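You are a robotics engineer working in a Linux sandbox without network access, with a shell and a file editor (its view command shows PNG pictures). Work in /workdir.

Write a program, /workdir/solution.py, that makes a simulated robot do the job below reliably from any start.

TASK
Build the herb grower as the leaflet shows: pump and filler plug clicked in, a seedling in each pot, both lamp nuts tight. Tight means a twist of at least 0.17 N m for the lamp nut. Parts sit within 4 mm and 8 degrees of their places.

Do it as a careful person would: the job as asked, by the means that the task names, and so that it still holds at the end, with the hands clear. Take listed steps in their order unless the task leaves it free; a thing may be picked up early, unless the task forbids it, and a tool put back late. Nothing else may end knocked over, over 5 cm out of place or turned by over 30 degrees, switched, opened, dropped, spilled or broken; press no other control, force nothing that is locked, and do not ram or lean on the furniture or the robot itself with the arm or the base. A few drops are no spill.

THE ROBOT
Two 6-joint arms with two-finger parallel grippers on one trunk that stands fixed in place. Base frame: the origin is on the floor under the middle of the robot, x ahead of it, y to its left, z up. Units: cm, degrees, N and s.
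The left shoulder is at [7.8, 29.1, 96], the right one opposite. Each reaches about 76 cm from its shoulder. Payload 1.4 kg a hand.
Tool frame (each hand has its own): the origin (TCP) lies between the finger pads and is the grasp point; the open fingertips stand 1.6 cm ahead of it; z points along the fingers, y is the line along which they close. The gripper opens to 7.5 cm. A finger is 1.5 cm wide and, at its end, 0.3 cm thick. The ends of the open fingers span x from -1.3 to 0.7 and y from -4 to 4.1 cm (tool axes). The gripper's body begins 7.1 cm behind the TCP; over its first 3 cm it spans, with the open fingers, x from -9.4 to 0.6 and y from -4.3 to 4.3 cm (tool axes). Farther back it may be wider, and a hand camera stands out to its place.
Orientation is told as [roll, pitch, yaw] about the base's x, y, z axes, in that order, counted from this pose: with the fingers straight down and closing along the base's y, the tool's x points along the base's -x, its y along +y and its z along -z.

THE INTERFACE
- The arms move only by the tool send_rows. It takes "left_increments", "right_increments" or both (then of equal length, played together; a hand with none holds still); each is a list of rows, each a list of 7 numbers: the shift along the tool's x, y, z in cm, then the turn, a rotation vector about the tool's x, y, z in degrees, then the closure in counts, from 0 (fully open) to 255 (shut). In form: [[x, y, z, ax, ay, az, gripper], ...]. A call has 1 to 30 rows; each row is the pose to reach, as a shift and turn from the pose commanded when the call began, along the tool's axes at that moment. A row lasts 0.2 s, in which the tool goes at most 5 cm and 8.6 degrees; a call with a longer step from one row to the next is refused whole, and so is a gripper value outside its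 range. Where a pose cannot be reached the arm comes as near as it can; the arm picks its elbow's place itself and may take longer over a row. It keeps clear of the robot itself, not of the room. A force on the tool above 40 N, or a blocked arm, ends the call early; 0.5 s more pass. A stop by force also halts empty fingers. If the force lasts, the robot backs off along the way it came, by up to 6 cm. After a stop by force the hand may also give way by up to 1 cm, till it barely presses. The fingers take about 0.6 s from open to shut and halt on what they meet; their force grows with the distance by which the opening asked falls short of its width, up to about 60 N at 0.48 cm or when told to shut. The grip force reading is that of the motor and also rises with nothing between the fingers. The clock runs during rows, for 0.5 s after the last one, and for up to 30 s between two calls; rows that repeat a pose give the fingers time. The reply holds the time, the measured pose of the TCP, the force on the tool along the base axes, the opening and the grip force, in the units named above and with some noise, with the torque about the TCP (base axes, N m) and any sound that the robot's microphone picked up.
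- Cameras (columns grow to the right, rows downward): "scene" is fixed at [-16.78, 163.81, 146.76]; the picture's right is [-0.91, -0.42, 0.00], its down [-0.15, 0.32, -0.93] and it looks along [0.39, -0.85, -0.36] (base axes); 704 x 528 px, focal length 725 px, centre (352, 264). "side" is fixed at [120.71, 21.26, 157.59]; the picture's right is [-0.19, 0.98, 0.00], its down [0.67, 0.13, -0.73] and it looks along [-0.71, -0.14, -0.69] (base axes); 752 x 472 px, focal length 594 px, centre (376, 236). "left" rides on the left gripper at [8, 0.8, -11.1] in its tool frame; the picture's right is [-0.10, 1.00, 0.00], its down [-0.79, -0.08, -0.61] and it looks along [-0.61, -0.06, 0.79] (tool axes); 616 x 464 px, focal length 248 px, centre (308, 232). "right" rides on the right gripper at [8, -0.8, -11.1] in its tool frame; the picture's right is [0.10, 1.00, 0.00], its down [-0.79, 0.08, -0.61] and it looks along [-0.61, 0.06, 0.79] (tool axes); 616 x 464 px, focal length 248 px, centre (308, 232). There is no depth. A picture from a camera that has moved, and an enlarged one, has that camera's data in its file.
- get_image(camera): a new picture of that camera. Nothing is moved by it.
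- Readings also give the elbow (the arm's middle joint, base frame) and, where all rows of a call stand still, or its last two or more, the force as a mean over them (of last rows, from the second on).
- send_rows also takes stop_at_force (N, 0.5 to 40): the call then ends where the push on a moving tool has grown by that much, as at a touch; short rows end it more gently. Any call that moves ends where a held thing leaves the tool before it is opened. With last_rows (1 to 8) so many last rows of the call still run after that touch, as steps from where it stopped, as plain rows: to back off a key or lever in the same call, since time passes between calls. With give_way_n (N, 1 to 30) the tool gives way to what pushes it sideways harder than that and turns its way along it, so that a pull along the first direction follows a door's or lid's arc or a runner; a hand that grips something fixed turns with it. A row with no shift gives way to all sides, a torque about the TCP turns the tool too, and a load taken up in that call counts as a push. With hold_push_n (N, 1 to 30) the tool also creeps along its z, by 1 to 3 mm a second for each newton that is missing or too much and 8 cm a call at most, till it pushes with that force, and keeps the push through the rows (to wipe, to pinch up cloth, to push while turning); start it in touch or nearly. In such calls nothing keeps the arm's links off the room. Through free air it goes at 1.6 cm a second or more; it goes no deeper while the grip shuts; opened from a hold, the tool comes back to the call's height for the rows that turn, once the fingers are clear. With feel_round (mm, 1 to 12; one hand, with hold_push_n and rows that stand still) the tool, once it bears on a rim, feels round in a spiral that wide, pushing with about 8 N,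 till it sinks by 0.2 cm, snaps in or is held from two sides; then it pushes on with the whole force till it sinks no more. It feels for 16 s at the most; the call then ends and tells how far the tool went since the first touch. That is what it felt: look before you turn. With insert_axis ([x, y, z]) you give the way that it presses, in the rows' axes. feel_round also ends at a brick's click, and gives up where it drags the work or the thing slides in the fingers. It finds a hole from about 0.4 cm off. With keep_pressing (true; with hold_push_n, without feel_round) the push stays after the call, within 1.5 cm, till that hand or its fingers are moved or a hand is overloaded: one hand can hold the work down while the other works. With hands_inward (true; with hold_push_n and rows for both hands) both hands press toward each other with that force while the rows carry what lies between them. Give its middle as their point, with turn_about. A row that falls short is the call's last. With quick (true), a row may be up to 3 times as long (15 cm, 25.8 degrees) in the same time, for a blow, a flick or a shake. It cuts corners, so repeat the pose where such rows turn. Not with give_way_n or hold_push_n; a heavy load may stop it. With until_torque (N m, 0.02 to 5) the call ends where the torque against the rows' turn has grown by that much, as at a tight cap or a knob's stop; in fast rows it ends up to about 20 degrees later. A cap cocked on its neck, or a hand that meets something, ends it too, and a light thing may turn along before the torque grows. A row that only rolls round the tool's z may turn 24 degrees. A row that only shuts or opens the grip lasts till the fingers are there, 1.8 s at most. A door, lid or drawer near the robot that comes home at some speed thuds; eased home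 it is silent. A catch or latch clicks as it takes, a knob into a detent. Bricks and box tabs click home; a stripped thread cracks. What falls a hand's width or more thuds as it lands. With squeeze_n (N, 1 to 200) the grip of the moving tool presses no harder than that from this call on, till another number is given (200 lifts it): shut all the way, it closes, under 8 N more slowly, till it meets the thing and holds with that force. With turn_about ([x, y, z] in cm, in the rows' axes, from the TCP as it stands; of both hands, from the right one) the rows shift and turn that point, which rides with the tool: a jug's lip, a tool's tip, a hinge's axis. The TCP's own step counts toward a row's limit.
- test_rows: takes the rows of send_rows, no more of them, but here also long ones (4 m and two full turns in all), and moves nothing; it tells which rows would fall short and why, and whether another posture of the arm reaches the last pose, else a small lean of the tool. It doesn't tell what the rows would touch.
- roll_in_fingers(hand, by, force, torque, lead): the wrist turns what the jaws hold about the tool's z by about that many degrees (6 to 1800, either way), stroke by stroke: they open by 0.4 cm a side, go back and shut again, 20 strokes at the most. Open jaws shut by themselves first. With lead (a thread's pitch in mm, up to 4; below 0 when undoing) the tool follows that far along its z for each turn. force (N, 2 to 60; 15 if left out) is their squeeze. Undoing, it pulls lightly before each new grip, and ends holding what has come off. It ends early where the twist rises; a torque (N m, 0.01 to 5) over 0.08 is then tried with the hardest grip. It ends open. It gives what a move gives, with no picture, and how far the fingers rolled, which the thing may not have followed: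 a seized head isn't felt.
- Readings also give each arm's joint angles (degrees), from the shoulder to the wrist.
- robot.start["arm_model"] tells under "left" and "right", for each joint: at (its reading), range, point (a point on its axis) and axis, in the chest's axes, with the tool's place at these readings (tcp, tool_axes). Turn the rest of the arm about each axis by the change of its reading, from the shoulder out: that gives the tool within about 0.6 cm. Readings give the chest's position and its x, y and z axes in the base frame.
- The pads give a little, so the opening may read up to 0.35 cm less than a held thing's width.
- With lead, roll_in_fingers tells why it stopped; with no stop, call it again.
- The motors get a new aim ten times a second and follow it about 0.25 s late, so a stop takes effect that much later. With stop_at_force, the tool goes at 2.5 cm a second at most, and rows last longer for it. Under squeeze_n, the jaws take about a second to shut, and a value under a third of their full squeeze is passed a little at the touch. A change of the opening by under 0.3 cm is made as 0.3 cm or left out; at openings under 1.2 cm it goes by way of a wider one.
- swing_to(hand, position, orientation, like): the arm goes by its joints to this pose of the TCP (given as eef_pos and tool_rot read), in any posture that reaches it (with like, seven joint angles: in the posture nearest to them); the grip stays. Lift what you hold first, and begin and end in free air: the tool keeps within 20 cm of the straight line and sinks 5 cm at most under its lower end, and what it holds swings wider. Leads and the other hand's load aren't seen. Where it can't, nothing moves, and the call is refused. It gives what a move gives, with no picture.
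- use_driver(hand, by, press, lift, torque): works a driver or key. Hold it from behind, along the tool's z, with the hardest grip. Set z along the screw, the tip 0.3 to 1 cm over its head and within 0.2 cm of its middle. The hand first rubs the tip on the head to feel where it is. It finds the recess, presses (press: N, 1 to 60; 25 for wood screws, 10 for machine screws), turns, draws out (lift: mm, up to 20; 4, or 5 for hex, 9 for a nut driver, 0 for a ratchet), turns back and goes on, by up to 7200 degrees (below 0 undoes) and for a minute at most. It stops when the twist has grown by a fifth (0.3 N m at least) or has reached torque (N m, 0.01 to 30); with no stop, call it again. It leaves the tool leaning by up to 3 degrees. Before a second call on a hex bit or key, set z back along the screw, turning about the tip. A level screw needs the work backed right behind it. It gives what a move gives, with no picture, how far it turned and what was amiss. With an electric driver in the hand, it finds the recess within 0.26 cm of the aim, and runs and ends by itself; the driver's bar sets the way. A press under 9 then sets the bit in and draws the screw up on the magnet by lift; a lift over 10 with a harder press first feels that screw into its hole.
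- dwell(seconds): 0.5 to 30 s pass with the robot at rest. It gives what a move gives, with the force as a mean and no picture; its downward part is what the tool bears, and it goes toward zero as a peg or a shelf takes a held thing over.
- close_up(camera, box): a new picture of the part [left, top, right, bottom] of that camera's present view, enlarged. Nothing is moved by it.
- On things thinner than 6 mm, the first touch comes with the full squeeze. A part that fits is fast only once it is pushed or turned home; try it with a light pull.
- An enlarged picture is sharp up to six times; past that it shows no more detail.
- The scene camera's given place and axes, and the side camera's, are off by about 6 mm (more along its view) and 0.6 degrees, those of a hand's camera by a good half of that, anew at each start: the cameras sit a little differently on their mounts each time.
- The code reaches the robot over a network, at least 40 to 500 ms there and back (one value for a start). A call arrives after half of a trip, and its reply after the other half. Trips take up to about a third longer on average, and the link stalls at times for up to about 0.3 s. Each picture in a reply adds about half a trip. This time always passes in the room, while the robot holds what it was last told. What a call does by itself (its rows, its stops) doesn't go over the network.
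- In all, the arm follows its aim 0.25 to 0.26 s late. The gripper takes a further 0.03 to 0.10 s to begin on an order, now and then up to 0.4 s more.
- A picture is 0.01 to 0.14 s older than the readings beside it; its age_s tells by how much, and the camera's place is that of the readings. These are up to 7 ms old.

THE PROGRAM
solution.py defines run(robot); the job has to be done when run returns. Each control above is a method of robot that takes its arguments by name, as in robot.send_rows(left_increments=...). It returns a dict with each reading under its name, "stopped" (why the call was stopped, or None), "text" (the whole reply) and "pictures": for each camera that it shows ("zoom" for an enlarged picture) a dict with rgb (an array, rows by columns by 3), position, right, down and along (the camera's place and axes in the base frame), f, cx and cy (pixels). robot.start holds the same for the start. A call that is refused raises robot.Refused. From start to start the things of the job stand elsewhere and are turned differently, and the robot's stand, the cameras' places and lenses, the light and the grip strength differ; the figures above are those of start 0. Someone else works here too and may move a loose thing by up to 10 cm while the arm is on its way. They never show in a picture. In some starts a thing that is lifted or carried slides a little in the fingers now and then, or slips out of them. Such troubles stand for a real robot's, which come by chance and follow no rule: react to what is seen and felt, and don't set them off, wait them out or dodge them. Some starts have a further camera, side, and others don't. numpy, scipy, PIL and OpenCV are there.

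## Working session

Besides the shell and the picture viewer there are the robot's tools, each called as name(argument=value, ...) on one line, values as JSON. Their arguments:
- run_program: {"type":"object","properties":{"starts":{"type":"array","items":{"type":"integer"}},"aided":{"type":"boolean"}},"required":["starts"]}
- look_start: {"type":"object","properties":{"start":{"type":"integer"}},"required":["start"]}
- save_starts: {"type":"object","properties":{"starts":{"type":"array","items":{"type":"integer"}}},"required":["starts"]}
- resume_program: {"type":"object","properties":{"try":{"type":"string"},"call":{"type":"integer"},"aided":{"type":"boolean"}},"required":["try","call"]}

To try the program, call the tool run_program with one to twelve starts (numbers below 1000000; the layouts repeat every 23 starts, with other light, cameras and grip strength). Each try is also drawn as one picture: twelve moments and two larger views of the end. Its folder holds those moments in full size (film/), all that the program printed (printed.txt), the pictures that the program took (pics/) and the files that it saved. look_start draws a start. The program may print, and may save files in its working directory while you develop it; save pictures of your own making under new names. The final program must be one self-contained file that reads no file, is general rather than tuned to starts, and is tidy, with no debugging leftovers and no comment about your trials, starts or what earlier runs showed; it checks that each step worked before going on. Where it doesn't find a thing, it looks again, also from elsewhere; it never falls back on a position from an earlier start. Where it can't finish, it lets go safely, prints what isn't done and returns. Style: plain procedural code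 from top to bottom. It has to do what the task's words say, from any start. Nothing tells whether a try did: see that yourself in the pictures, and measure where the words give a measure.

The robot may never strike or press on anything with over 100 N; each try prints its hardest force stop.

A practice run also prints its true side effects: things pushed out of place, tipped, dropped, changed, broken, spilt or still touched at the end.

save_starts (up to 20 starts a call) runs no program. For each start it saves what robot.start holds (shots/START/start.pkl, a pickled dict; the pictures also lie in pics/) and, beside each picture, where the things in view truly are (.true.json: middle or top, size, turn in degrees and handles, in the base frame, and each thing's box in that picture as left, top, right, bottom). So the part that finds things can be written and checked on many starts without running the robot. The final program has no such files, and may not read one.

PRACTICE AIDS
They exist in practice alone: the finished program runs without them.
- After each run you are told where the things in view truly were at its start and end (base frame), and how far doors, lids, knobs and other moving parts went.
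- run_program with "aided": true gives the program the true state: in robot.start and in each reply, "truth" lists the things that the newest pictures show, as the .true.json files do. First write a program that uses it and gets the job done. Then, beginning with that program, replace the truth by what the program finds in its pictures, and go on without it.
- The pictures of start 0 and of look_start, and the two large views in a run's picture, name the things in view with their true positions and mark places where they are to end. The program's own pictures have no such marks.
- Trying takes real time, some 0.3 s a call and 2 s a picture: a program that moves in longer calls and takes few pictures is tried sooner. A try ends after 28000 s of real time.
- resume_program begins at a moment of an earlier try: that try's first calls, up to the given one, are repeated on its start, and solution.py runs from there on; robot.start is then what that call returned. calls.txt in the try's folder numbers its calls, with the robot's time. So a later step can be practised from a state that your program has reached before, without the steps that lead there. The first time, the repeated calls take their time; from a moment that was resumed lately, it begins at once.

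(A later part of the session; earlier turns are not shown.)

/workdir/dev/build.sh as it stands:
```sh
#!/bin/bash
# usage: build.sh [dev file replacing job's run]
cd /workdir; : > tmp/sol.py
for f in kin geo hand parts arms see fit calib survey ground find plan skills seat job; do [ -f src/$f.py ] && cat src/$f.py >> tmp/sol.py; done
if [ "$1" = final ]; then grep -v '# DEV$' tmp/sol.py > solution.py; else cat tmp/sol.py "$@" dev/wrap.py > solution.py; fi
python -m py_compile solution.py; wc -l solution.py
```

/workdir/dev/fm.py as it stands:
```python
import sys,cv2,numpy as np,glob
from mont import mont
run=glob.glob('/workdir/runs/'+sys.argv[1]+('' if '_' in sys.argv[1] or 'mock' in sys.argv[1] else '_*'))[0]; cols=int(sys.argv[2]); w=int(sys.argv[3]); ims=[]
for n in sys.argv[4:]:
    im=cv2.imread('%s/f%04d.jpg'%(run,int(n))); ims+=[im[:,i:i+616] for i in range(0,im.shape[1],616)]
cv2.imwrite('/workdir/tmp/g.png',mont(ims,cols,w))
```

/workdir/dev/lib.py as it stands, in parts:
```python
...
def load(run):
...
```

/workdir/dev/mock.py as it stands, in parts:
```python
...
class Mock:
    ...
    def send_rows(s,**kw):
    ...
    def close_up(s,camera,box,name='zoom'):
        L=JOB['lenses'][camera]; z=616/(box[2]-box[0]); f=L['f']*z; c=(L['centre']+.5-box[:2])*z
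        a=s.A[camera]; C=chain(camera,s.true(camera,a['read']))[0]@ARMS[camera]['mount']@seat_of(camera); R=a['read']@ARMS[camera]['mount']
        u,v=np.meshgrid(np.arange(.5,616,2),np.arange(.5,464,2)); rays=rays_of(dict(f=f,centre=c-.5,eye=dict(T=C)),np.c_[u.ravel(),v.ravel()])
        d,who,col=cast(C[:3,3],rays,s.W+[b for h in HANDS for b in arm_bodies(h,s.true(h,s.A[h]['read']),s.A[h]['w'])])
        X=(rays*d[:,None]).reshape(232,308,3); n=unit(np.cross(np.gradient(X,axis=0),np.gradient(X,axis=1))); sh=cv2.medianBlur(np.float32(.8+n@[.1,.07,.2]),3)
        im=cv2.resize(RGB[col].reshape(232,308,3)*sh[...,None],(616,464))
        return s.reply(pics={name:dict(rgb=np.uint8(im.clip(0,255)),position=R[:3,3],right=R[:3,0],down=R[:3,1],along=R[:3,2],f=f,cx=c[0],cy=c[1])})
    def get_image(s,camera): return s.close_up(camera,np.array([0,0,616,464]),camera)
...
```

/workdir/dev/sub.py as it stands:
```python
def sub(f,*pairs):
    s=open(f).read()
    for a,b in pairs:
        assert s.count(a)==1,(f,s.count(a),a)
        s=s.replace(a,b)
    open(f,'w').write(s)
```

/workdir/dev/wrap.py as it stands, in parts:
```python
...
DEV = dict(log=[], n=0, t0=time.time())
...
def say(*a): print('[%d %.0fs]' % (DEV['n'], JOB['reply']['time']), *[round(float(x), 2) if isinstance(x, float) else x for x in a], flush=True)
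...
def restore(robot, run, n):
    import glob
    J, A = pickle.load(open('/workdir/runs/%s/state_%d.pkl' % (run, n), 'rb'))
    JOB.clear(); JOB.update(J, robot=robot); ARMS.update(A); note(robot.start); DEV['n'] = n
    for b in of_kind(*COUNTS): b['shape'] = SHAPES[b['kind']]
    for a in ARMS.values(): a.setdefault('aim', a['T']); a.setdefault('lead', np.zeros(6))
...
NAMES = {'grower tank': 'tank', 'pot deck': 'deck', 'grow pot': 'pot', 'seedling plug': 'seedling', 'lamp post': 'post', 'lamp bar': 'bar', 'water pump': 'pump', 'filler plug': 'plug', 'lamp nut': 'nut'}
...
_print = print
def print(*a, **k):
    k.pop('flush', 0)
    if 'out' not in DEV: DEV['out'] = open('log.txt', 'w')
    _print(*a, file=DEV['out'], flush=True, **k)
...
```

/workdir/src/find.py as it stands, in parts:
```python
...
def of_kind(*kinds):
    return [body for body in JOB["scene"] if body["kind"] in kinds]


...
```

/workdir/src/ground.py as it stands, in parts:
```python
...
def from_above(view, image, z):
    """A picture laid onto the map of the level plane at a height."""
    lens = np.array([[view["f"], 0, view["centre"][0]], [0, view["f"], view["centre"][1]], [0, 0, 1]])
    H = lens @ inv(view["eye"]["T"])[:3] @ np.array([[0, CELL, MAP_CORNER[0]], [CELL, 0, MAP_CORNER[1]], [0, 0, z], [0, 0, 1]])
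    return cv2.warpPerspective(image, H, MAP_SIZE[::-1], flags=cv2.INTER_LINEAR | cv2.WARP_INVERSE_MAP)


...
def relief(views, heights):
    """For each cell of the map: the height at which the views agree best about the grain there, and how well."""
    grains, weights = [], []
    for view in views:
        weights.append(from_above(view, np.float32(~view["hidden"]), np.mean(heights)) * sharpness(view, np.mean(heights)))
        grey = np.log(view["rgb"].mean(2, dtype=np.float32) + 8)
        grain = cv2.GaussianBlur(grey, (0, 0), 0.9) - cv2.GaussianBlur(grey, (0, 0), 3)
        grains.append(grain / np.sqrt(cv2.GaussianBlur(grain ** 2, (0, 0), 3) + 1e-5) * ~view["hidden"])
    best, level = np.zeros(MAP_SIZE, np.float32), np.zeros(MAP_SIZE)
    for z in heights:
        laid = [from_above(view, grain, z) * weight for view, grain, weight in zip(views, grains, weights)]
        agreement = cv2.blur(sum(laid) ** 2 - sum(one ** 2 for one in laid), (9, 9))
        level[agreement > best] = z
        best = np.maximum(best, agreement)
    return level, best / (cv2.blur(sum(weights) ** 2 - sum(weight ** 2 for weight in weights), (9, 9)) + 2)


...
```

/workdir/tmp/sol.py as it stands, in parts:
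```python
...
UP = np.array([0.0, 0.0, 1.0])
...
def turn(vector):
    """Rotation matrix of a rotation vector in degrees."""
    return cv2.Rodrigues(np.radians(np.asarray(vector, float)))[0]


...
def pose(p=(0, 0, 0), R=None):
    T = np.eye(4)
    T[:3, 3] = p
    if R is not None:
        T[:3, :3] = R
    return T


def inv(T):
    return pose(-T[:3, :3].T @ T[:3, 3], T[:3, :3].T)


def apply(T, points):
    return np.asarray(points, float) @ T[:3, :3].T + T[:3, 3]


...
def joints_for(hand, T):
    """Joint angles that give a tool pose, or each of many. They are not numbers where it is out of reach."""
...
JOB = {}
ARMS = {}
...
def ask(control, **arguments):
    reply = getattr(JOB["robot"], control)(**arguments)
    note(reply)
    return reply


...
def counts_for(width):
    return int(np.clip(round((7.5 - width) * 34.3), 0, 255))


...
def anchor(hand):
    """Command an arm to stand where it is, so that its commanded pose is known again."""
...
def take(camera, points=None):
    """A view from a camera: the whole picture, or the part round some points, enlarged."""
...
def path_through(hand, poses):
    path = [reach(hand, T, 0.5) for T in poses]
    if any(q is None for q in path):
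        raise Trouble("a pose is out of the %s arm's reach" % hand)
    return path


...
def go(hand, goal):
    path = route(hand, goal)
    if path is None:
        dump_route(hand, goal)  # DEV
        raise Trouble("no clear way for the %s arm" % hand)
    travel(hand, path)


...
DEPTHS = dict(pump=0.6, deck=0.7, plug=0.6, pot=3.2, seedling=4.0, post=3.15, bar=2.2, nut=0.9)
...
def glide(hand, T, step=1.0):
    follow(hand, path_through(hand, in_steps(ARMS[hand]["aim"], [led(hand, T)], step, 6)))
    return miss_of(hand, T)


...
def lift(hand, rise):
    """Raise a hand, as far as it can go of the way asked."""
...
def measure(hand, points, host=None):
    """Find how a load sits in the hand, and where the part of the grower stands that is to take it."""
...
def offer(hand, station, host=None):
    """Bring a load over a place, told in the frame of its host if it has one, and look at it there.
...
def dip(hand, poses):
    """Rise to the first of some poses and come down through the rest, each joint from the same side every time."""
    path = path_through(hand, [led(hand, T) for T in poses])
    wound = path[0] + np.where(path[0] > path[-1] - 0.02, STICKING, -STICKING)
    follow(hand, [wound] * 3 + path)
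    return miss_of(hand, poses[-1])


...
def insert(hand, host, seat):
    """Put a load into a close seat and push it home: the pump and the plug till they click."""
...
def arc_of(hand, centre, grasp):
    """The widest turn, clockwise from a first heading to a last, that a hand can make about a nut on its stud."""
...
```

```bash
cd /workdir; grep -l feel_round dev/*.py runs/*/calls.txt 2>/dev/null; cat dev/show.sh; dev/show.sh 032_start4 1 1232 541 588; sed -n 560,612p runs/032_start4/log.txt | cut -c1-170 | grep -v slip
```

```text
#!/bin/bash
# usage: show.sh RUN cols width [n...]
cd /workdir; r=$1; c=$2; w=$3; shift 3; rm -f tmp/g.png
[ $# = 0 ] && set -- $(ls runs/$r | grep '^f[0-9]' | sed 's/f0*//;s/.jpg//')
python dev/fm.py $r $c $w "$@"
[642 1248s]   refit nut n196 m0.96 w0.89 err [ 0.12 -0.07 -0.1 ] tilt 0.3/1 | post n102 m0.88 w0.42 err [ 0.11 -0.13 -0.13] tilt 0.1/0 |
[643 1252s]  peck [-0.43  0.25] landed [-0.12  0.19 -0.02] miss [-0.27  0.06 -0.77  0.05  1.42  0.11] [ 1.3 -1.7  2.9]
[644 1256s]  peck [0. 0.] landed [0.12 0.14 0.01] miss [-0.07 -0.14 -0.8   0.1   1.82  0.08] [ 1.3 -1.2  3.2]
[645 1259s]  peck [-0.04 -0.03] landed [-0.05 -0.05 -0.  ] miss [ 0.07  0.   -0.79  0.36  1.72 -0.05] [ 0.5 -0.7  2.5]
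[646 1262s]  peck [0.01 0.07] landed [ 0.19  0.01 -0.02] miss [-0.13  0.06 -0.77  0.08  1.84 -0.04] [ 2.1 -0.4  3.5]
[647 1266s]  peck [ 0.05 -0.07] landed [ 0.08 -0.   -0.01] miss [ 0.02 -0.06 -0.77 -0.06  2.07 -0.18] [0.5 0.4 4. ]
[650 1268s]   refit nut n203 m0.96 w0.88 err [ 0.07 -0.11 -0.17] tilt 0.2/1 | post n97 m0.91 w0.45 err [ 0.08 -0.07 -0.14] tilt 0.1/0 |
[651 1273s]  peck [-0.43  0.25] landed [ 0.07  0.2  -0.06] miss [-0.44  0.06 -0.73 -0.18  2.03 -0.04] [ 1.6 -1.4  4.4]
[652 1276s]  peck [-0.  0.] landed [ 0.16  0.05 -0.03] miss [-0.1  -0.05 -0.76  0.01  2.04 -0.12] [ 2.4 -0.8  4.5]
[653 1279s]  peck [0.09 0.06] landed [-0.04  0.   -0.02] miss [ 0.18  0.05 -0.77  0.26  1.86 -0.11] [1.1 0.  2.5]
[654 1283s]  peck [-0.03 -0.12] landed [-0.12 -0.04 -0.04] miss [ 0.14 -0.08 -0.75  0.23  1.79 -0.07] [ 0.3 -0.5  2.3]
[655 1286s]  peck [-0.06  0.12] landed [-0.03  0.06 -0.02] miss [ 0.01  0.06 -0.77  0.06  1.62 -0.04] [ 2.7 -1.2  2.9]
[658 1289s]   refit nut n198 m0.95 w0.87 err [ 0.13 -0.06 -0.14] tilt 0.4/1 | post n106 m0.97 w0.63 err [ 0.08 -0.1  -0.14] tilt 0.1/0 |
[659 1293s]  peck [-0.43  0.25] landed [ 0.12  0.08 -0.04] miss [-0.5   0.17 -0.75 -0.03  1.53  0.17] [-0.4  0.3  3.7]
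[660 1296s]  peck [ 0. -0.] landed [0.06 0.28 0.01] miss [-0.01 -0.27 -0.8  -0.02  1.61 -0.18] [ 4.2 -2.1  4.6]
[661 1300s]  peck [-0.14 -0.06] landed [-0.18 -0.03 -0.02] miss [ 0.09 -0.03 -0.77 -0.1   1.48  0.06] [ 1.  -1.7  3.6]
[662 1303s]  peck [0.07 0.14] landed [ 0.16  0.1  -0.02] miss [-0.05  0.05 -0.77 -0.15  1.58 -0.05] [ 1.6 -1.6  3.4]
[663 1306s]  peck [ 0.05 -0.16] landed [-0.03 -0.04 -0.03] miss [ 0.13 -0.12 -0.76 -0.04  1.61  0.08] [ 1.7 -0.5  3.4]
[666 1309s]   refit nut n200 m0.93 w0.75 err [ 0.04 -0.14 -0.15] tilt 0.0/0 | post n103 m0.91 w0.64 err [ 0.06 -0.08 -0.15] tilt 0.1/0 |
[667 1313s]  peck [-0.43  0.25] landed [ 0.07  0.27 -0.04] miss [-0.46 -0.02 -0.75 -0.22  1.61 -0.03] [ 2.  -2.1  3. ]
[668 1316s]  peck [-0.  0.] landed [ 0.02  0.06 -0.01] miss [ 0.03 -0.06 -0.78  0.07  1.83  0.  ] [ 0.5 -0.5  2.9]
[669 1320s]  peck [0.18 0.04] landed [ 0.17  0.02 -0.01] miss [ 0.04  0.02 -0.78 -0.23  1.37  0.07] [ 1.1 -0.6  1.8]
[670 1323s]  peck [-0.11 -0.15] landed [-0.16 -0.15 -0.03] miss [ 0.09 -0.01 -0.77  0.15  1.53  0.1 ] [ 1.5 -0.4  2.9]
[671 1326s]  peck [-0.03  0.19] landed [ 0.01  0.01 -0.02] miss [ 0.01  0.17 -0.78  0.32  1.56  0.21] [ 1.2 -0.7  2.4]
[674 1329s]   refit nut n199 m0.96 w0.87 err [ 0.11 -0.01 -0.16] tilt 0.4/1 | post n103 m0.97 w0.65 err [ 0.05 -0.22 -0.15] tilt 0.1/0 |
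[675 1333s]  peck [-0.43  0.25] landed [ 0.01  0.22 -0.03] miss [-0.4   0.03 -0.76  0.13  1.79 -0.07] [ 3.9 -2.3  4.2]
[676 1336s]  peck [ 0. -0.] landed [ 0.19  0.07 -0.05] miss [-0.13 -0.07 -0.74 -0.03  1.96  0.02] [ 1.8 -1.4  4.7]
[677 1340s]  peck [-0.21 -0.01] landed [-0.29 -0.14 -0.04] miss [ 0.14  0.12 -0.75  0.13  1.89  0.11] [1.5 0.  2.8]
[678 1343s]  peck [0.15 0.15] landed [ 0.31 -0.04 -0.03] miss [-0.09  0.19 -0.76 -0.07  2.07  0.29] [ 4.1 -2.4  4.4]
[679 1346s]  peck [-0.01 -0.22] landed [ 0.06 -0.1  -0.02] miss [-0.02 -0.12 -0.77  0.02  1.87  0.05] [ 1.6 -0.6  3.4]
[679 1346s] TROUBLE the nut doesn't go into its seat
Trouble with the nut: the nut doesn't go into its seat
[681 1350s] kept holding nut
[684 1355s]   refit nut n182 m0.98 w0.88 err [ 0.08 -0.06 -0.18] tilt 0.8/0 | post n97 m0.94 w0.82 err [ 0.06 -0.17 -0.17] tilt 0.1/0 |
[689 1367s]   refit nut n198 m0.96 w0.88 err [ 0.04 -0.04 -0.15] tilt 0.3/1 | post n100 m0.93 w0.59 err [ 0.03 -0.2  -0.16] tilt 0.1/0 |
[690 1371s]  peck [-0.43  0.25] landed [-0.16  0.32 -0.04] miss [-0.24 -0.08 -0.76  0.41  1.21  0.01] [-3.2  1.7  0.5]
[691 1374s]  peck [0. 0.] landed [-0.08 -0.01 -0.3 ] miss [ 0.09  0.   -0.5   0.14  0.41  0.15] [ 2.8 -1.6  4.3]
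[692 1377s]  pressed 6 [ 0.06 -0.09  0.04 -0.07 -0.09  0.01] [-0.4  0.3 -2.1] False
[693 1382s] started 135 [-0.03  0.24 -0.11] [-4.  -1.4  1.1] [0.03 0.02 0.06]
[695 1384s]    fingers 3.07 0.1 [-0.61  0.1  -0.79]
[698 1386s]   refit nut n313 m0.94 w0.90 err [ 0.07 -0.11 -0.17] tilt 0.3/0 | tank n0 m0.00 w0.00 err [-0.09 -0.26 -0.03] tilt 0.1/0 |
[698 1386s] seat nut [ 0.09  0.13 -0.04] [0.32 0.19 0.14]
[698 1386s] arc left 425 280 [ 0.71  0.   -0.71]
[701 1393s]   refit nut n262 m0.98 w0.96 err [ 0.19 -0.08 -0.21] tilt 0.1/0 |
[701 1393s] nut height [0.06 0.11 0.57] centre [51.89 22.72 94.17]
[704 1402s] turned 145 [ 0.05 -0.01  0.04 -0.15  0.01 -0.14] [-5.4 -1.2  1.3] [ 0.   -0.03  0.08] 2.35
```

View /workdir/tmp/g.png

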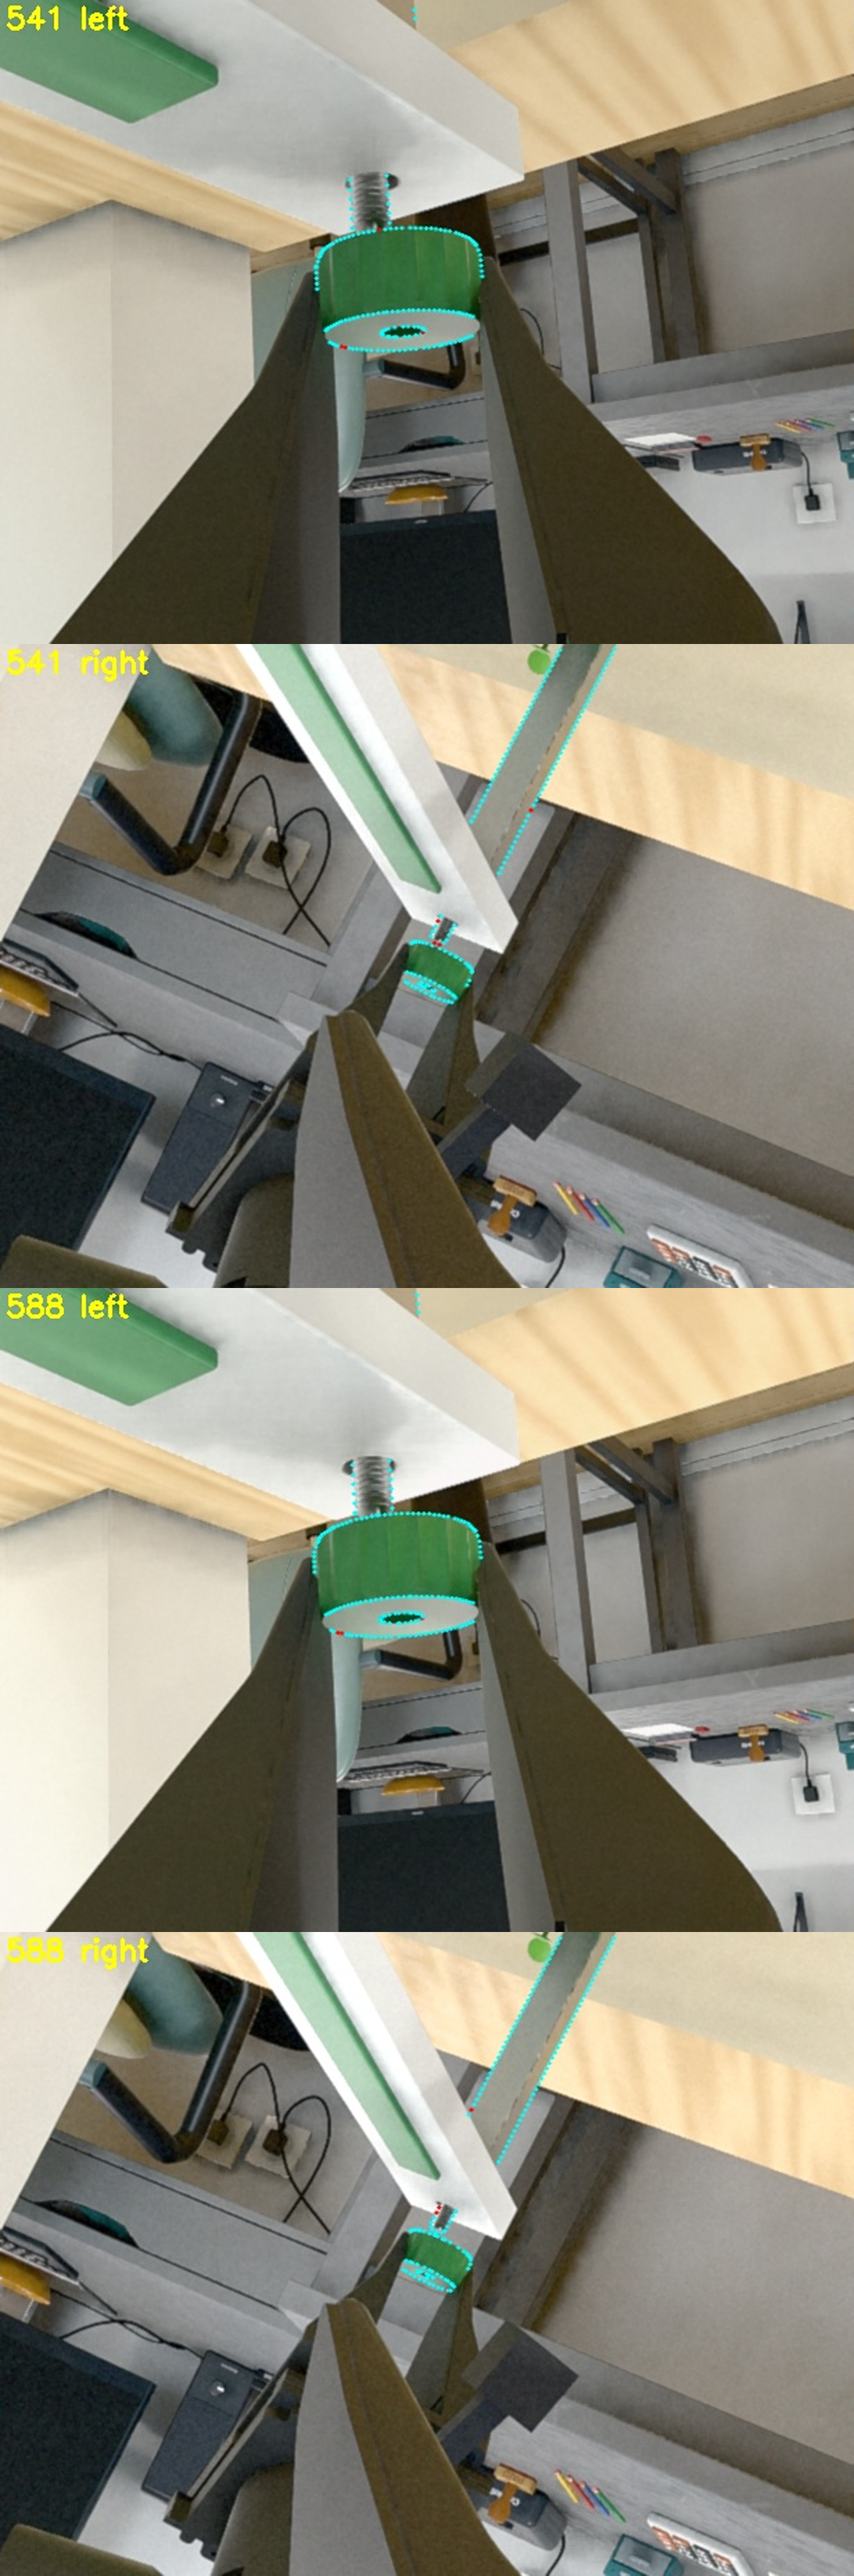

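```bash
cd /workdir; cat > tmp/e.py <<'E'
import sys; sys.path.insert(0,'dev')
from sub import sub
sub('src/ground.py',('''        laid = [from_above(view, grain, z) * weight for view, grain, weight in zip(views, grains, weights)]
        agreement = cv2.blur(sum(laid) ** 2 - sum(one ** 2 for one in laid), (9, 9))
''','''        total, squares = 0, 0
        for view, grain, weight in zip(views, grains, weights):
            laid = from_above(view, grain, z) * weight / 1000
            total, squares = total + laid, squares + laid ** 2
        agreement = cv2.blur(total ** 2 - squares, (9, 9))
'''),('grains.append(grain / np.sqrt(cv2.GaussianBlur(grain ** 2, (0, 0), 3) + 1e-5) * ~view["hidden"])','grains.append(np.int16(1000 * grain / np.sqrt(cv2.GaussianBlur(grain ** 2, (0, 0), 3) + 1e-5) * ~view["hidden"]))'))
E
python tmp/e.py; OMP_NUM_THREADS=1 python dev/t25.py 2>&1 | grep -E 'find_table|Error|^\[|File'
python - <<'E'
import pickle
s,L=pickle.load(open('/workdir/runs/032_start4/log.pkl','rb'))
print([t for t in L[540][2]['truth'] if 'lamp' in t['name']])
E
cat > dev/y1.py <<'E'
def raw(hand, counts, n=1, **kw):
    r = JOB['robot'].send_rows(**{hand + '_increments': [[0] * 6 + [counts]] * n}, **kw)
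    print('%.1f' % r['time'], 'asked %.2f' % (7.5 - counts / 34.3), kw, r[hand + '_grip_width'], r[hand + '_grip_force'], r[hand + '_eef_pos'])
def seed_exp():
    for w in (2.85, 2.8, 2.75, 2.7):
        raw('left', counts_for(w), squeeze_n=5); raw('left', counts_for(w), squeeze_n=5); raw('left', 104, squeeze_n=200)
    JOB['robot'].get_image(camera='left')
    for _ in range(3):
        raw('left', 255, squeeze_n=5); raw('left', 255, squeeze_n=5); raw('left', 104, squeeze_n=200)
    JOB['robot'].get_image(camera='left')
    raw('left', 189, squeeze_n=5); raw('left', 189, squeeze_n=5)
    JOB['robot'].get_image(camera='left')
def nut_exp():
    hand = 'left'; arm = ARMS[hand]; nut = arm['load']; seat = pose(16.23 * UP)
    post = max(of_kind('post'), key=lambda b: b['T'][1, 3])
    offer(hand, seat, post)
    mouth = seat[:3, 3] + DEPTHS["nut"] * UP
    first, last = arc_of(hand, apply(post["T"], mouth + 1.2 * UP), arm["grasp"]); say(first, last)
    def at(h, aside=0, head=first): return pose(apply(post["T"], mouth) + aside + h * UP, turn(head * UP)) @ inv(arm["grasp"])
    def rel():
        measure(hand, np.vstack([apply(post["T"], mouth), arm["T"][:3, 3]]), post)
        t = {k: min((t for t in DEV['truth'] if NAMES.get(t['name']) == k), key=lambda t: math.dist(t['centre'], arm['T'][:3, 3]), default=None) for k in ('nut', 'post')}
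        say('REL est', nut['T'][:3, 3] - apply(post["T"], mouth), 'true', np.subtract(t['nut']['centre'], t['post']['centre']) - 9.15 * UP, 'post', t['post']['centre'])
    go(hand, *path_through(hand, [at(1.6)]))
    for head, aside, mm, push in ((first, (0, 0), 4, 5), (first, (.2, 0), 4, 5), (first - 60, (0, .25), 4, 5), (first - 60, (-.2, 0), 4, 3), (first - 60, (0, -.25), 6, 8), (first, (0, .25), 6, 3)):
        aside = np.r_[aside, 0]
        glide(hand, at(1.6, aside, head))
        for _ in range(2): arm["lead"] += np.clip(dip(hand, [at(h, aside, head) for h in [1.6, 1.2, 0.9, 0.7, 0.55, 0.4, 0.3]]), -1, 1) * [1, 1, 0, 1, 1, 1]
        rel()
        dip(hand, [at(h, aside, head) for h in [1.2, 0.8, 0.5, 0.25, 0.05, -0.1, -0.2]])
        say('landed', nut['T'][:3, 3] - apply(post["T"], mouth))
        r = ask('send_rows', **{hand + '_increments': [[0] * 6 + [arm['counts']]] * 5}, feel_round=mm, hold_push_n=push, insert_axis=(-arm['T'][2, :3]).tolist())
        say('FELT', head, aside, mm, push, nut['T'][:3, 3] - apply(post["T"], mouth), arm['force'])
        anchor(hand); rel()
        lift(hand, 1.6)
def run(robot):
    if robot.start['time'] < 600: JOB['robot'] = robot; seed_exp()
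    else: restore(robot, '032_start4', 525); nut_exp()
E
dev/build.sh dev/y1.py; sed -n '298,301p' runs/032_start10/calls.txt | cut -c1-150; sed -n '524,526p' runs/032_start4/calls.txt | cut -c1-150
```

```text
MEM find_table 3.4 {'VmHWM': '285936 kB', 'VmRSS': '227888 kB', 'RssAnon': '167168 kB'}
[]
[{'name': 'lamp post', 'centre': [51.7, 22.8, 85.9], 'size': [1.4, 1.4, 17.2], 'yaw': -90.0, 'tilt': 0, 'foot_top_z': [77.3, 94.5]}, {'name': 'lamp post', 'centre': [51.8, -7.6, 85.9], 'size': [1.4, 1.4, 17.2], 'yaw': -90.0, 'tilt': 0, 'foot_top_z': [77.3, 94.5]}, {'name': 'lamp bar', 'centre': [51.8, 7.7, 93.1], 'size': [33.6, 3.8, 1.6], 'yaw': -90.0, 'tilt': 0, 'foot_top_z': [92.3, 93.9]}, {'name': 'lamp nut', 'centre': [51.2, 22.7, 95.5], 'size': [2.5, 2.4, 1.2], 'yaw': 65.0, 'tilt': 0, 'foot_top_z': [94.9, 96.2]}]
2341 solution.py
298 566.0 s send_rows
299 567.2 s send_rows
300 570.5 s send_rows
301 571.7 s send_rows
524 969.6 s send_rows
525 971.7 s send_rows
526 976.6 s send_rows
```

```bash
cd /workdir; cat > tmp/e.py <<'E'
import sys; sys.path.insert(0,'dev')
from sub import sub
sub('dev/y1.py',('''    go(hand, *path_through(hand, [at(1.6)]))
''','''    def tr(tag):
        take(hand, np.array([nut['T'][:3, 3]]))
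        t = {k: min((t for t in DEV['truth'] if NAMES.get(t['name']) == k), key=lambda t: math.dist(t['centre'], arm['T'][:3, 3]), default=dict(centre=[51.7, 22.8, 85.9])) for k in ('nut', 'post')}
        say('TR', tag, 'est', nut['T'][:3, 3] - apply(post["T"], mouth), 'true', np.subtract(t['nut']['centre'], t['post']['centre']) - 9.15 * UP, 'post', t['post']['centre'], 'lag', joints_for(hand, arm['command']) - joints_for(hand, arm['read']), arm['force'])
    go(hand, *path_through(hand, [at(1.6)]))
    for k in range(2):
        for _ in range(2): arm["lead"] += np.clip(dip(hand, [at(h) for h in [1.6, 1.2, 0.9, 0.7, 0.55, 0.4]]), -1, 1) * [1, 1, 0, 1, 1, 1]
        rel(); tr('free')
        for aside in (np.array([-.43, .25, 0]), 0):
            for H in ([1.2, 0.8, 0.5, 0.25], [1.2, 0.8, 0.5, 0.25, 0.05, -0.1, -0.25], [1.2, 0.8, 0.5, 0.25, 0.05, -0.1, -0.25, -0.5, -0.8]):
                dip(hand, [at(h, aside) for h in H]); tr('%s %s' % (aside, H[-1]))
'''),("anchor(hand); rel()","tr('felt'); anchor(hand); tr('anchored')"),("say('landed', nut['T'][:3, 3] - apply(post[\"T\"], mouth))","tr('landed')"))
E
python tmp/e.py; dev/build.sh dev/y1.py
```

```text
2351 solution.py
```

resume_program(try="032_start10", call=299, aided=true)

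```text
start 10: the program ran to its end; ended at 599 s after 26 calls; force stops 0; side effects: hg plug1 is still touched; picture: runs/033_start10/film.png
truly, at the start (base frame, cm): grower tank middle [52.0, 12.5, 77.9], turned -90.0 degrees; pot deck middle [64.5, 39.5, 76.4], turned -90.0 degrees; grow pot middle [41.7, 52.6, 77.0], turned 126.0 degrees; seedling plug middle [33.9, -21.0, 75.5], turned 94.0 degrees; grow pot middle [51.3, 44.5, 77.0], turned 101.0 degrees; seedling plug middle [49.7, -9.2, 78.2], turned 106.0 degrees; grow pot middle [54.0, 35.0, 77.0], turned -90.0 degrees; seedling plug middle [56.1, -8.5, 78.2], turned 64.0 degrees; grow pot middle [35.7, 34.9, 76.1], turned 77.0 degrees; seedling plug middle [34.0, -26.1, 75.5], turned -93.0 degrees; lamp post middle [60.6, -17.5, 76.4], turned -90.0 degrees; lamp post middle [60.6, -24.0, 76.4], turned -90.0 degrees; lamp bar middle [66.8, 5.0, 75.7], turned -90.0 degrees; water pump middle [53.8, 58.2, 75.3], turned -76.0 degrees; filler plug middle [41.6, 45.5, 75.8], turned 145.0 degrees; lamp nut middle [55.5, -37.7, 74.6], turned -50.0 degrees
truly, at the end (base frame, cm): grower tank middle [52.0, 12.5, 77.9], turned -90.0 degrees; pot deck middle [52.0, 12.4, 81.7], turned -90.0 degrees; grow pot middle [52.1, 7.2, 80.2], turned 62.0 degrees; seedling plug middle [33.9, -21.0, 75.5], turned 94.0 degrees; grow pot middle [52.0, 17.7, 80.2], turned 8.0 degrees; seedling plug middle [49.8, -9.1, 78.2], turned 107.0 degrees; grow pot middle [52.1, 22.9, 80.2], turned -100.0 degrees; seedling plug middle [56.1, -8.5, 78.2], turned 64.0 degrees; grow pot middle [52.1, 1.8, 80.2], turned 79.0 degrees; seedling plug middle [34.0, -26.1, 75.5], turned -93.0 degrees; lamp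 post middle [60.6, -17.5, 76.4], turned -90.0 degrees; lamp post middle [60.6, -24.0, 76.4], turned -90.0 degrees; lamp bar middle [66.8, 5.0, 75.7], turned -90.0 degrees; water pump middle [52.0, 12.5, 77.9], turned 23.0 degrees; filler plug middle [52.0, 12.4, 83.6], turned 146.0 degrees; lamp nut middle [55.5, -37.7, 74.6], turned -50.0 degrees
real 51 s, cpu 1 s
```

resume_program(try="032_start4", call=525, aided=true)

```text
start 4: the program ran to its end; ended at 1201 s after 110 calls; force stops 0; side effects: hg nut0 is still touched; picture: runs/034_start4/film.png
truly, at the start (base frame, cm): grower tank middle [52.0, 7.5, 77.9], turned -90.0 degrees; pot deck middle [64.5, 34.5, 76.4], turned -90.0 degrees; grow pot middle [44.6, 46.5, 77.0], turned -27.0 degrees; seedling plug middle [61.4, -40.1, 75.5], turned 8.0 degrees; grow pot middle [46.9, 37.0, 77.0], turned -83.0 degrees; seedling plug middle [54.9, -42.3, 77.3], turned -169.0 degrees; grow pot middle [34.5, 16.4, 75.8], turned -133.0 degrees; seedling plug middle [53.9, -15.5, 78.2], turned 88.0 degrees; grow pot middle [41.1, 28.7, 77.0], turned -135.0 degrees; seedling plug middle [49.1, -39.8, 77.3], turned -64.0 degrees; lamp post middle [60.6, -22.5, 76.4], turned -90.0 degrees; lamp post middle [60.6, -29.0, 76.4], turned -90.0 degrees; lamp bar middle [66.8, 0.0, 75.7], turned -90.0 degrees; water pump middle [47.2, 54.7, 75.3], turned 113.0 degrees; filler plug middle [41.4, 39.3, 75.8], turned -17.0 degrees; lamp nut middle [50.3, -33.9, 75.5], turned -179.0 degrees
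truly, at the end (base frame, cm): grower tank middle [51.6, 7.6, 78.0], turned -89.0 degrees; pot deck middle [51.5, 7.7, 81.8], turned -89.0 degrees; grow pot middle [51.8, -3.0, 80.3], turned -120.0 degrees; seedling plug middle [51.9, -3.0, 81.9], turned -134.0 degrees; grow pot middle [51.8, 2.6, 80.3], turned -88.0 degrees; seedling plug middle [51.8, 2.7, 81.9], turned -93.0 degrees; grow pot middle [51.3, 18.4, 80.4], turned -70.0 degrees; seedling plug middle [51.2, 18.4, 82.0], turned 77.0 degrees; grow pot middle [51.4, 12.8, 80.4], turned -55.0 degrees; seedling plug middle [51.3, 12.9, 81.9], turned 38.0 degrees; lamp post middle [51.6, 23.1, 86.1], turned -89.0 degrees; lamp post middle [52.0, -7.4, 85.9], turned -89.0 degrees; lamp bar middle [52.2, 8.2, 93.2], turned -90.0 degrees; water pump middle [51.6, 7.6, 78.0], turned -161.0 degrees; filler plug middle [51.5, 7.7, 83.7], turned -130.0 degrees; lamp nut middle [52.0, 23.5, 95.0], turned 57.0 degrees
real 706 s, cpu 7 s
```

```bash
cd /workdir; cat runs/033_start10/log.txt | cut -c1-150; grep -vE 'slip\?|refit' runs/034_start4/log.txt | cut -c1-300
```

```text
    STOP stopped in row 1 (left hand): the held thing left the tool; the commanded pose is now the measured one
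569.2 asked 2.86 {'squeeze_n': 5} 2.82 7.5 [49.48, -8.06, 79.4]
570.1 asked 2.86 {'squeeze_n': 5} 2.82 7.6 [49.44, -8.11, 79.41]
571.2 asked 4.47 {'squeeze_n': 200} 4.42 0.1 [49.45, -8.11, 79.42]
573.3 asked 2.81 {'squeeze_n': 5} 2.81 7.5 [49.41, -8.09, 79.3]
574.2 asked 2.81 {'squeeze_n': 5} 2.81 7.6 [49.42, -8.09, 79.33]
575.4 asked 4.47 {'squeeze_n': 200} 4.42 0.0 [49.4, -8.11, 79.33]
577.1 asked 2.75 {'squeeze_n': 5} 2.78 7.6 [49.41, -8.07, 79.34]
578.0 asked 2.75 {'squeeze_n': 5} 2.78 7.7 [49.41, -8.07, 79.33]
579.2 asked 4.47 {'squeeze_n': 200} 4.39 0.0 [49.43, -8.04, 79.31]
581.1 asked 2.69 {'squeeze_n': 5} 2.86 4.1 [49.45, -8.05, 79.42]
582.0 asked 2.69 {'squeeze_n': 5} 2.86 3.9 [49.41, -8.08, 79.37]
583.1 asked 4.47 {'squeeze_n': 200} 4.46 0.1 [49.41, -8.08, 79.38]
585.4 asked 0.07 {'squeeze_n': 5} 2.8 7.7 [49.42, -8.09, 79.39]
586.3 asked 0.07 {'squeeze_n': 5} 2.8 8.0 [49.42, -8.09, 79.39]
587.4 asked 4.47 {'squeeze_n': 200} 4.4 0.0 [49.43, -8.09, 79.41]
589.4 asked 0.07 {'squeeze_n': 5} 2.87 3.5 [49.45, -8.12, 79.41]
590.3 asked 0.07 {'squeeze_n': 5} 2.87 3.6 [49.45, -8.12, 79.41]
591.4 asked 4.47 {'squeeze_n': 200} 4.48 0.0 [49.43, -8.14, 79.41]
593.3 asked 0.07 {'squeeze_n': 5} 2.8 6.6 [49.52, -8.17, 79.39]
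594.2 asked 0.07 {'squeeze_n': 5} 2.8 6.4 [49.52, -8.17, 79.39]
595.3 asked 4.47 {'squeeze_n': 200} 4.4 0.1 [49.35, -8.26, 79.58]
597.6 asked 1.99 {'squeeze_n': 5} 2.78 7.6 [49.42, -8.07, 79.35]
598.5 asked 1.99 {'squeeze_n': 5} 2.78 6.9 [49.42, -8.08, 79.35]
[528 976s] 195 60
[533 987s] REL est [-0.18 -0.11  0.2 ] true [-0.2  -0.2   0.25] post [51.7, 22.8, 85.9]
[534 987s] TR free est [-0.18 -0.11  0.2 ] true [-0.2  -0.2   0.25] post [51.7, 22.8, 85.9] lag [-0.16 -0.28  0.2  -0.44 -0.   -0.13] [1.  0.1 0.9]
[536 990s] TR [-0.43  0.25  0.  ] 0.25 est [-0.37  0.17  0.31] true [-0.4   0.1   0.35] post [51.7, 22.8, 85.9] lag [-0.07 -0.05  0.2  -0.28 -0.05 -0.04] [ 0.4  0.1 -0.2]
[538 993s] TR [-0.43  0.25  0.  ] -0.25 est [-0.25  0.11 -0.05] true [-0.3   0.1   0.05] post [51.7, 22.8, 85.9] lag [-0.02  0.08  0.28 -0.03 -0.1   0.06] [ 1.5 -0.3  1.6]
[540 996s] TR [-0.43  0.25  0.  ] -0.8 est [ 0.06  0.28 -0.08] true [-0.2   0.2   0.05] post [51.9, 22.8, 85.9] lag [-0.14  0.18  1.03 -0.16 -0.68 -0.07] [ 2.8 -1.4  4.1]
[542 998s] TR 0 0.25 est [0.02 0.07 0.35] true [0.   0.   0.45] post [51.7, 22.8, 85.9] lag [-0.18 -0.12  0.37 -0.57 -0.19 -0.  ] [ 0.4 -0.3  0.5]
[544 1001s] TR 0 -0.25 est [ 0.11 -0.03 -0.05] true [ 0.1  -0.1   0.05] post [51.7, 22.8, 85.9] lag [-0.19 -0.2   0.78 -0.68  0.05  0.05] [ 2.4 -1.   1.6]
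[546 1005s] TR 0 -0.8 est [-0.06  0.   -0.39] true [-0.1   0.   -0.25] post [51.7, 22.8, 85.9] lag [-0.01  0.6  -0.13 -0.3  -0.34  0.05] [ 1.2 -0.5  3.7]
[550 1010s] REL est [-0.12 -0.3  -0.15] true [ 0.    0.   -0.25] post [51.7, 22.7, 86.2]
[551 1010s] TR free est [-0.12 -0.3  -0.15] true [ 0.    0.   -0.25] post [51.7, 22.7, 86.2] lag [-0.19 -0.54 -0.13  0.12 -0.02  0.04] [ 0.2 -1.4 -0.8]
[553 1013s] TR [-0.43  0.25  0.  ] 0.25 est [-0.26 -0.06 -0.15] true [ 0.    0.   -0.25] post [51.6, 22.9, 86.2] lag [-0.05 -0.77  0.44  0.07  0.4  -0.28] [ 1.1 -1.1 -0.9]
[555 1016s] TR [-0.43  0.25  0.  ] -0.25 est [-0.33 -0.03 -0.43] true [-0.1   0.1  -0.25] post [51.6, 22.9, 85.9] lag [-0.04 -0.08 -0.22  0.48  0.34 -0.32] [ 1.8 -0.6  1.9]
[557 1019s] TR [-0.43  0.25  0.  ] -0.8 est [-0.31  0.02 -0.46] true [-0.1   0.1  -0.25] post [51.6, 22.9, 85.9] lag [-0.05 -0.01  0.81 -0.48  0.17 -0.13] [ 2.9 -1.2  3.9]
[559 1021s] TR 0 0.25 est [-0.04 -0.07 -0.37] true [ 0.1   0.   -0.25] post [51.7, 22.8, 85.9] lag [-0.29 -0.6  -0.26  0.25  0.51  0.14] [ 2.4 -1.1 -1.7]
[561 1024s] TR 0 -0.25 est [-0.09 -0.18 -0.48] true [ 0.    0.   -0.25] post [51.7, 22.8, 85.9] lag [-0.1  -0.43  0.33 -0.46  0.38 -0.11] [-1.   0.2  0.1]
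[563 1027s] TR 0 -0.8 est [-0.12 -0.01 -0.49] true [ 0.    0.1  -0.25] post [51.7, 22.8, 85.9] lag [-0.16  0.23  0.36 -0.65  0.05  0.12] [ 0.8 -1.7  2.6]
[568 1034s] REL est [ 0.03  0.03 -0.27] true [ 0.1   0.1  -0.25] post [51.7, 22.8, 86.1]
[570 1037s] TR landed est [-0.05  0.07 -0.46] true [ 0.    0.   -0.25] post [51.7, 22.9, 85.9] lag [-0.26 -0.38  0.31 -0.55  0.8  -0.12] [ 3.8 -2.5  2.6]
    #571 the left tool went since the first touch: [0.06, -0.09, -0.04]
[571 1055s] FELT 195 [0 0 0] 4 5 [ 0.1   0.09 -0.7 ] [-0.99 -0.14  5.26]
[572 1055s] TR felt est [ 0.1   0.09 -0.7 ] true [ 0.    0.1  -0.25] post [51.8, 22.8, 85.9] lag [ 1.13  1.51 -4.63  4.46 -3.02  0.22] [-0.99 -0.14  5.26]
[574 1056s] TR anchored est [ 0.07  0.21 -0.51] true [-0.1   0.1  -0.25] post [51.8, 22.8, 85.9] lag [-0.01  0.13  0.13 -0.28 -0.31  0.03] [-4.   2.1 -1.6]
[580 1063s] REL est [-0.45 -0.33  0.13] true [ 0.2   0.3  -0.35] post [51.9, 23.1, 86.7]
[582 1067s] TR landed est [-0.28 -0.36 -0.57] true [ 0.3   0.3  -0.25] post [52.0, 23.0, 85.9] lag [-0.38 -0.83  0.56 -0.62 -0.15 -0.25] [ 1.8 -0.3  2. ]
    #583 the left tool went since the first touch: [0.02, -0.07, -0.02]
[583 1084s] FELT 195 [0.2 0.  0. ] 4 5 [-0.13 -0.14 -0.84] [-1.79 -0.65  5.54]
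[584 1084s] TR felt est [-0.13 -0.14 -0.84] true [ 0.3   0.2  -0.25] post [52.0, 23.0, 85.9] lag [-0.02  0.47 -2.84  3.12 -1.85  1.2 ] [-1.79 -0.65  5.54]
[586 1085s] TR anchored est [-0.17 -0.06 -0.64] true [ 0.3   0.2  -0.25] post [52.0, 23.0, 85.9] lag [ 0.04  0.13  0.15 -0.29 -0.3   0.14] [-3.1  0.3  0.4]
[592 1094s] REL est [-0.05 -0.55  0.04] true [ 0.3   0.3  -0.35] post [52.1, 23.0, 86.9]
[594 1098s] TR landed est [-0.11 -0.37 -0.11] true [ 0.4   0.3  -0.25] post [52.0, 23.1, 86.7] lag [ 0.71  0.2   0.12 -0.42  2.9  -2.03] [ 0.4 -2.  -0.4]
    #595 the left tool went since the first touch: [-0.02, -0.04, -0.05]
[595 1116s] FELT 135 [0.   0.25 0.  ] 4 5 [ 0.04 -0.4  -1.05] [-2.33 -1.81  5.01]
[596 1116s] TR felt est [ 0.04 -0.4  -1.05] true [ 0.4   0.2  -0.25] post [52.1, 23.1, 85.9] lag [ 0.85  2.19 -6.86  8.67  2.81 -1.18] [-2.33 -1.81  5.01]
[598 1117s] TR anchored est [ 0.   -0.74 -0.88] true [ 0.4   0.2  -0.25] post [52.1, 23.1, 85.9] lag [ 0.29  0.16  0.11 -0.11  0.33 -0.1 ] [-1.5  0.3 -0.6]
[604 1125s] REL est [-0.93 -0.36  0.5 ] true [ 0.3   0.3  -0.25] post [52.1, 23.1, 87.6]
[606 1128s] TR landed est [-0.45 -0.38  0.38] true [ 0.6   0.3  -0.25] post [52.3, 23.1, 87.5] lag [ 0.45  0.21  0.27  1.28  1.98 -1.63] [-1.5 -1.2 -0.7]
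    STOP stopped in row 5 (left hand): it sank and bears again, or is held from two sides; the commanded pose is now the measured one
    #607 the left tool went since the first touch: [-0.2, -0.29, -0.56]
[607 1143s] FELT 135 [-0.2  0.   0. ] 4 3 [-0.63 -0.84 -0.61] [-0.79 -1.25  3.22]
[608 1143s] TR felt est [-0.63 -0.84 -0.61] true [ 0.5   0.1  -0.35] post [52.2, 23.0, 86.5] lag [ 1.49  0.52 -2.73  4.54  0.82 -1.97] [-0.79 -1.25  3.22]
[610 1144s] TR anchored est [-0.64 -0.85 -0.61] true [ 0.5   0.1  -0.25] post [52.2, 23.0, 86.4] lag [-0.01 -0.04  0.11 -0.17  0.02 -0.01] [ 0.4 -0.4 -1.4]
[616 1152s] REL est [ 0.37 -0.39 -0.52] true [ 0.8   0.1  -0.25] post [52.5, 23.1, 86.6]
[618 1156s] TR landed est [-0.09 -0.39 -0.63] true [ 0.5   0.1  -0.25] post [52.3, 23.1, 86.5] lag [ 0.29 -0.08  0.51 -2.87  2.11 -1.19] [-1.6 -0.6  1.8]
    STOP stopped in row 5 (left hand): it sank and bears again, or is held from two sides; the commanded pose is now the measured one
    #619 the left tool went since the first touch: [-0.27, -0.19, -0.6]
[619 1167s] FELT 135 [ 0.   -0.25  0.  ] 6 8 [-0.28 -0.71 -1.21] [-2.68 -0.94  4.87]
[620 1167s] TR felt est [-0.28 -0.71 -1.21] true [ 0.4   0.   -0.35] post [52.2, 23.0, 86.0] lag [ 1.25  2.82 -6.81  5.77  0.79 -1.21] [-2.68 -0.94  4.87]
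[622 1168s] TR anchored est [-0.3  -0.76 -1.23] true [ 0.4   0.   -0.35] post [52.2, 23.0, 86.0] lag [ 0.12  0.   -0.04  0.02 -0.11 -0.01] [ 0.  -0.1 -1. ]
[628 1178s] REL est [-0.13 -0.12 -0.3 ] true [ 0.5   0.5  -0.25] post [52.2, 23.3, 86.8]
[630 1181s] TR landed est [-0.43 -0.32 -1.17] true [ 0.2   0.3  -0.25] post [52.1, 23.1, 85.9] lag [ 0.09 -0.48 -0.25 -1.34  2.6   0.43] [ 2.3 -2.5  0.4]
    #631 the left tool went since the first touch: [0.0, 0.31, -0.02]
[631 1198s] FELT 195 [0.   0.25 0.  ] 6 3 [-0.37  0.12 -1.35] [-1.84 -1.63  3.04]
[632 1198s] TR felt est [-0.37  0.12 -1.35] true [ 0.3   0.4  -0.25] post [52.1, 23.3, 85.9] lag [-0.26  1.73 -4.58  3.48  2.23  2.99] [-1.84 -1.63  3.04]
[634 1200s] TR anchored est [-0.42 -0.06 -1.24] true [ 0.3   0.4  -0.25] post [52.1, 23.3, 85.9] lag [ 0.19  0.09  0.15 -0.18  0.16  0.31] [ 2.  -0.9  2.1]
```

```bash
cd /workdir; cat > dev/y2.py <<'E'
def raw(hand, counts, n=1, **kw):
    r = JOB['robot'].send_rows(**{hand + '_increments': [[0] * 6 + [counts]] * n}, **kw)
    _print('%.1f' % r['time'], 'asked %.2f' % (7.5 - counts / 34.3), kw, r[hand + '_grip_width'], r[hand + '_grip_force'], r[hand + '_eef_pos'], r['stopped'])
def run(robot):
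    JOB['robot'] = robot
    n = len(os.listdir('/workdir/tmp/cnt')); open('/workdir/tmp/cnt/%d' % n, 'w')
    c = (189, 255, 162)[n]
    raw('left', c, squeeze_n=5); raw('left', c, squeeze_n=5)
    robot.close_up(camera='left', box=[228, 130, 428, 280])
E
mkdir -p tmp/cnt; rm -f tmp/cnt/*; dev/build.sh dev/y2.py
```

```text
2312 solution.py
```

resume_program(try="032_start10", call=299)

```text
start 10: the program ran to its end; ended at 570 s after 3 calls; force stops 0; side effects: hg plug1 is still touched; picture: runs/035_start10/film.png
truly, at the start (base frame, cm): grower tank middle [52.0, 12.5, 77.9], turned -90.0 degrees; pot deck middle [64.5, 39.5, 76.4], turned -90.0 degrees; grow pot middle [41.7, 52.6, 77.0], turned 126.0 degrees; seedling plug middle [33.9, -21.0, 75.5], turned 94.0 degrees; grow pot middle [51.3, 44.5, 77.0], turned 101.0 degrees; seedling plug middle [49.7, -9.2, 78.2], turned 106.0 degrees; grow pot middle [54.0, 35.0, 77.0], turned -90.0 degrees; seedling plug middle [56.1, -8.5, 78.2], turned 64.0 degrees; grow pot middle [35.7, 34.9, 76.1], turned 77.0 degrees; seedling plug middle [34.0, -26.1, 75.5], turned -93.0 degrees; lamp post middle [60.6, -17.5, 76.4], turned -90.0 degrees; lamp post middle [60.6, -24.0, 76.4], turned -90.0 degrees; lamp bar middle [66.8, 5.0, 75.7], turned -90.0 degrees; water pump middle [53.8, 58.2, 75.3], turned -76.0 degrees; filler plug middle [41.6, 45.5, 75.8], turned 145.0 degrees; lamp nut middle [55.5, -37.7, 74.6], turned -50.0 degrees
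truly, at the end (base frame, cm): grower tank middle [52.0, 12.5, 77.9], turned -90.0 degrees; pot deck middle [52.0, 12.4, 81.7], turned -90.0 degrees; grow pot middle [52.1, 7.2, 80.2], turned 62.0 degrees; seedling plug middle [33.9, -21.0, 75.5], turned 94.0 degrees; grow pot middle [52.0, 17.7, 80.2], turned 8.0 degrees; seedling plug middle [49.8, -9.1, 78.2], turned 106.0 degrees; grow pot middle [52.1, 22.9, 80.2], turned -100.0 degrees; seedling plug middle [56.1, -8.5, 78.2], turned 64.0 degrees; grow pot middle [52.1, 1.8, 80.2], turned 79.0 degrees; seedling plug middle [34.0, -26.1, 75.5], turned -93.0 degrees; lamp post middle [60.6, -17.5, 76.4], turned -90.0 degrees; lamp post middle [60.6, -24.0, 76.4], turned -90.0 degrees; lamp bar middle [66.8, 5.0, 75.7], turned -90.0 degrees; filler plug middle [52.0, 12.4, 83.6], turned 146.0 degrees; lamp nut middle [55.5, -37.7, 74.6], turned -50.0 degrees; lamp nut middle [41.0, -14.7, 75.5], turned 120.0 degrees
569.1 asked 1.99 {'squeeze_n': 5} 2.82 7.4 [49.49, -8.06, 79.41] None
570.0 asked 1.99 {'squeeze_n': 5} 2.82 7.7 [49.48, -8.06, 79.4] None
real 8 s, cpu 1 s
```

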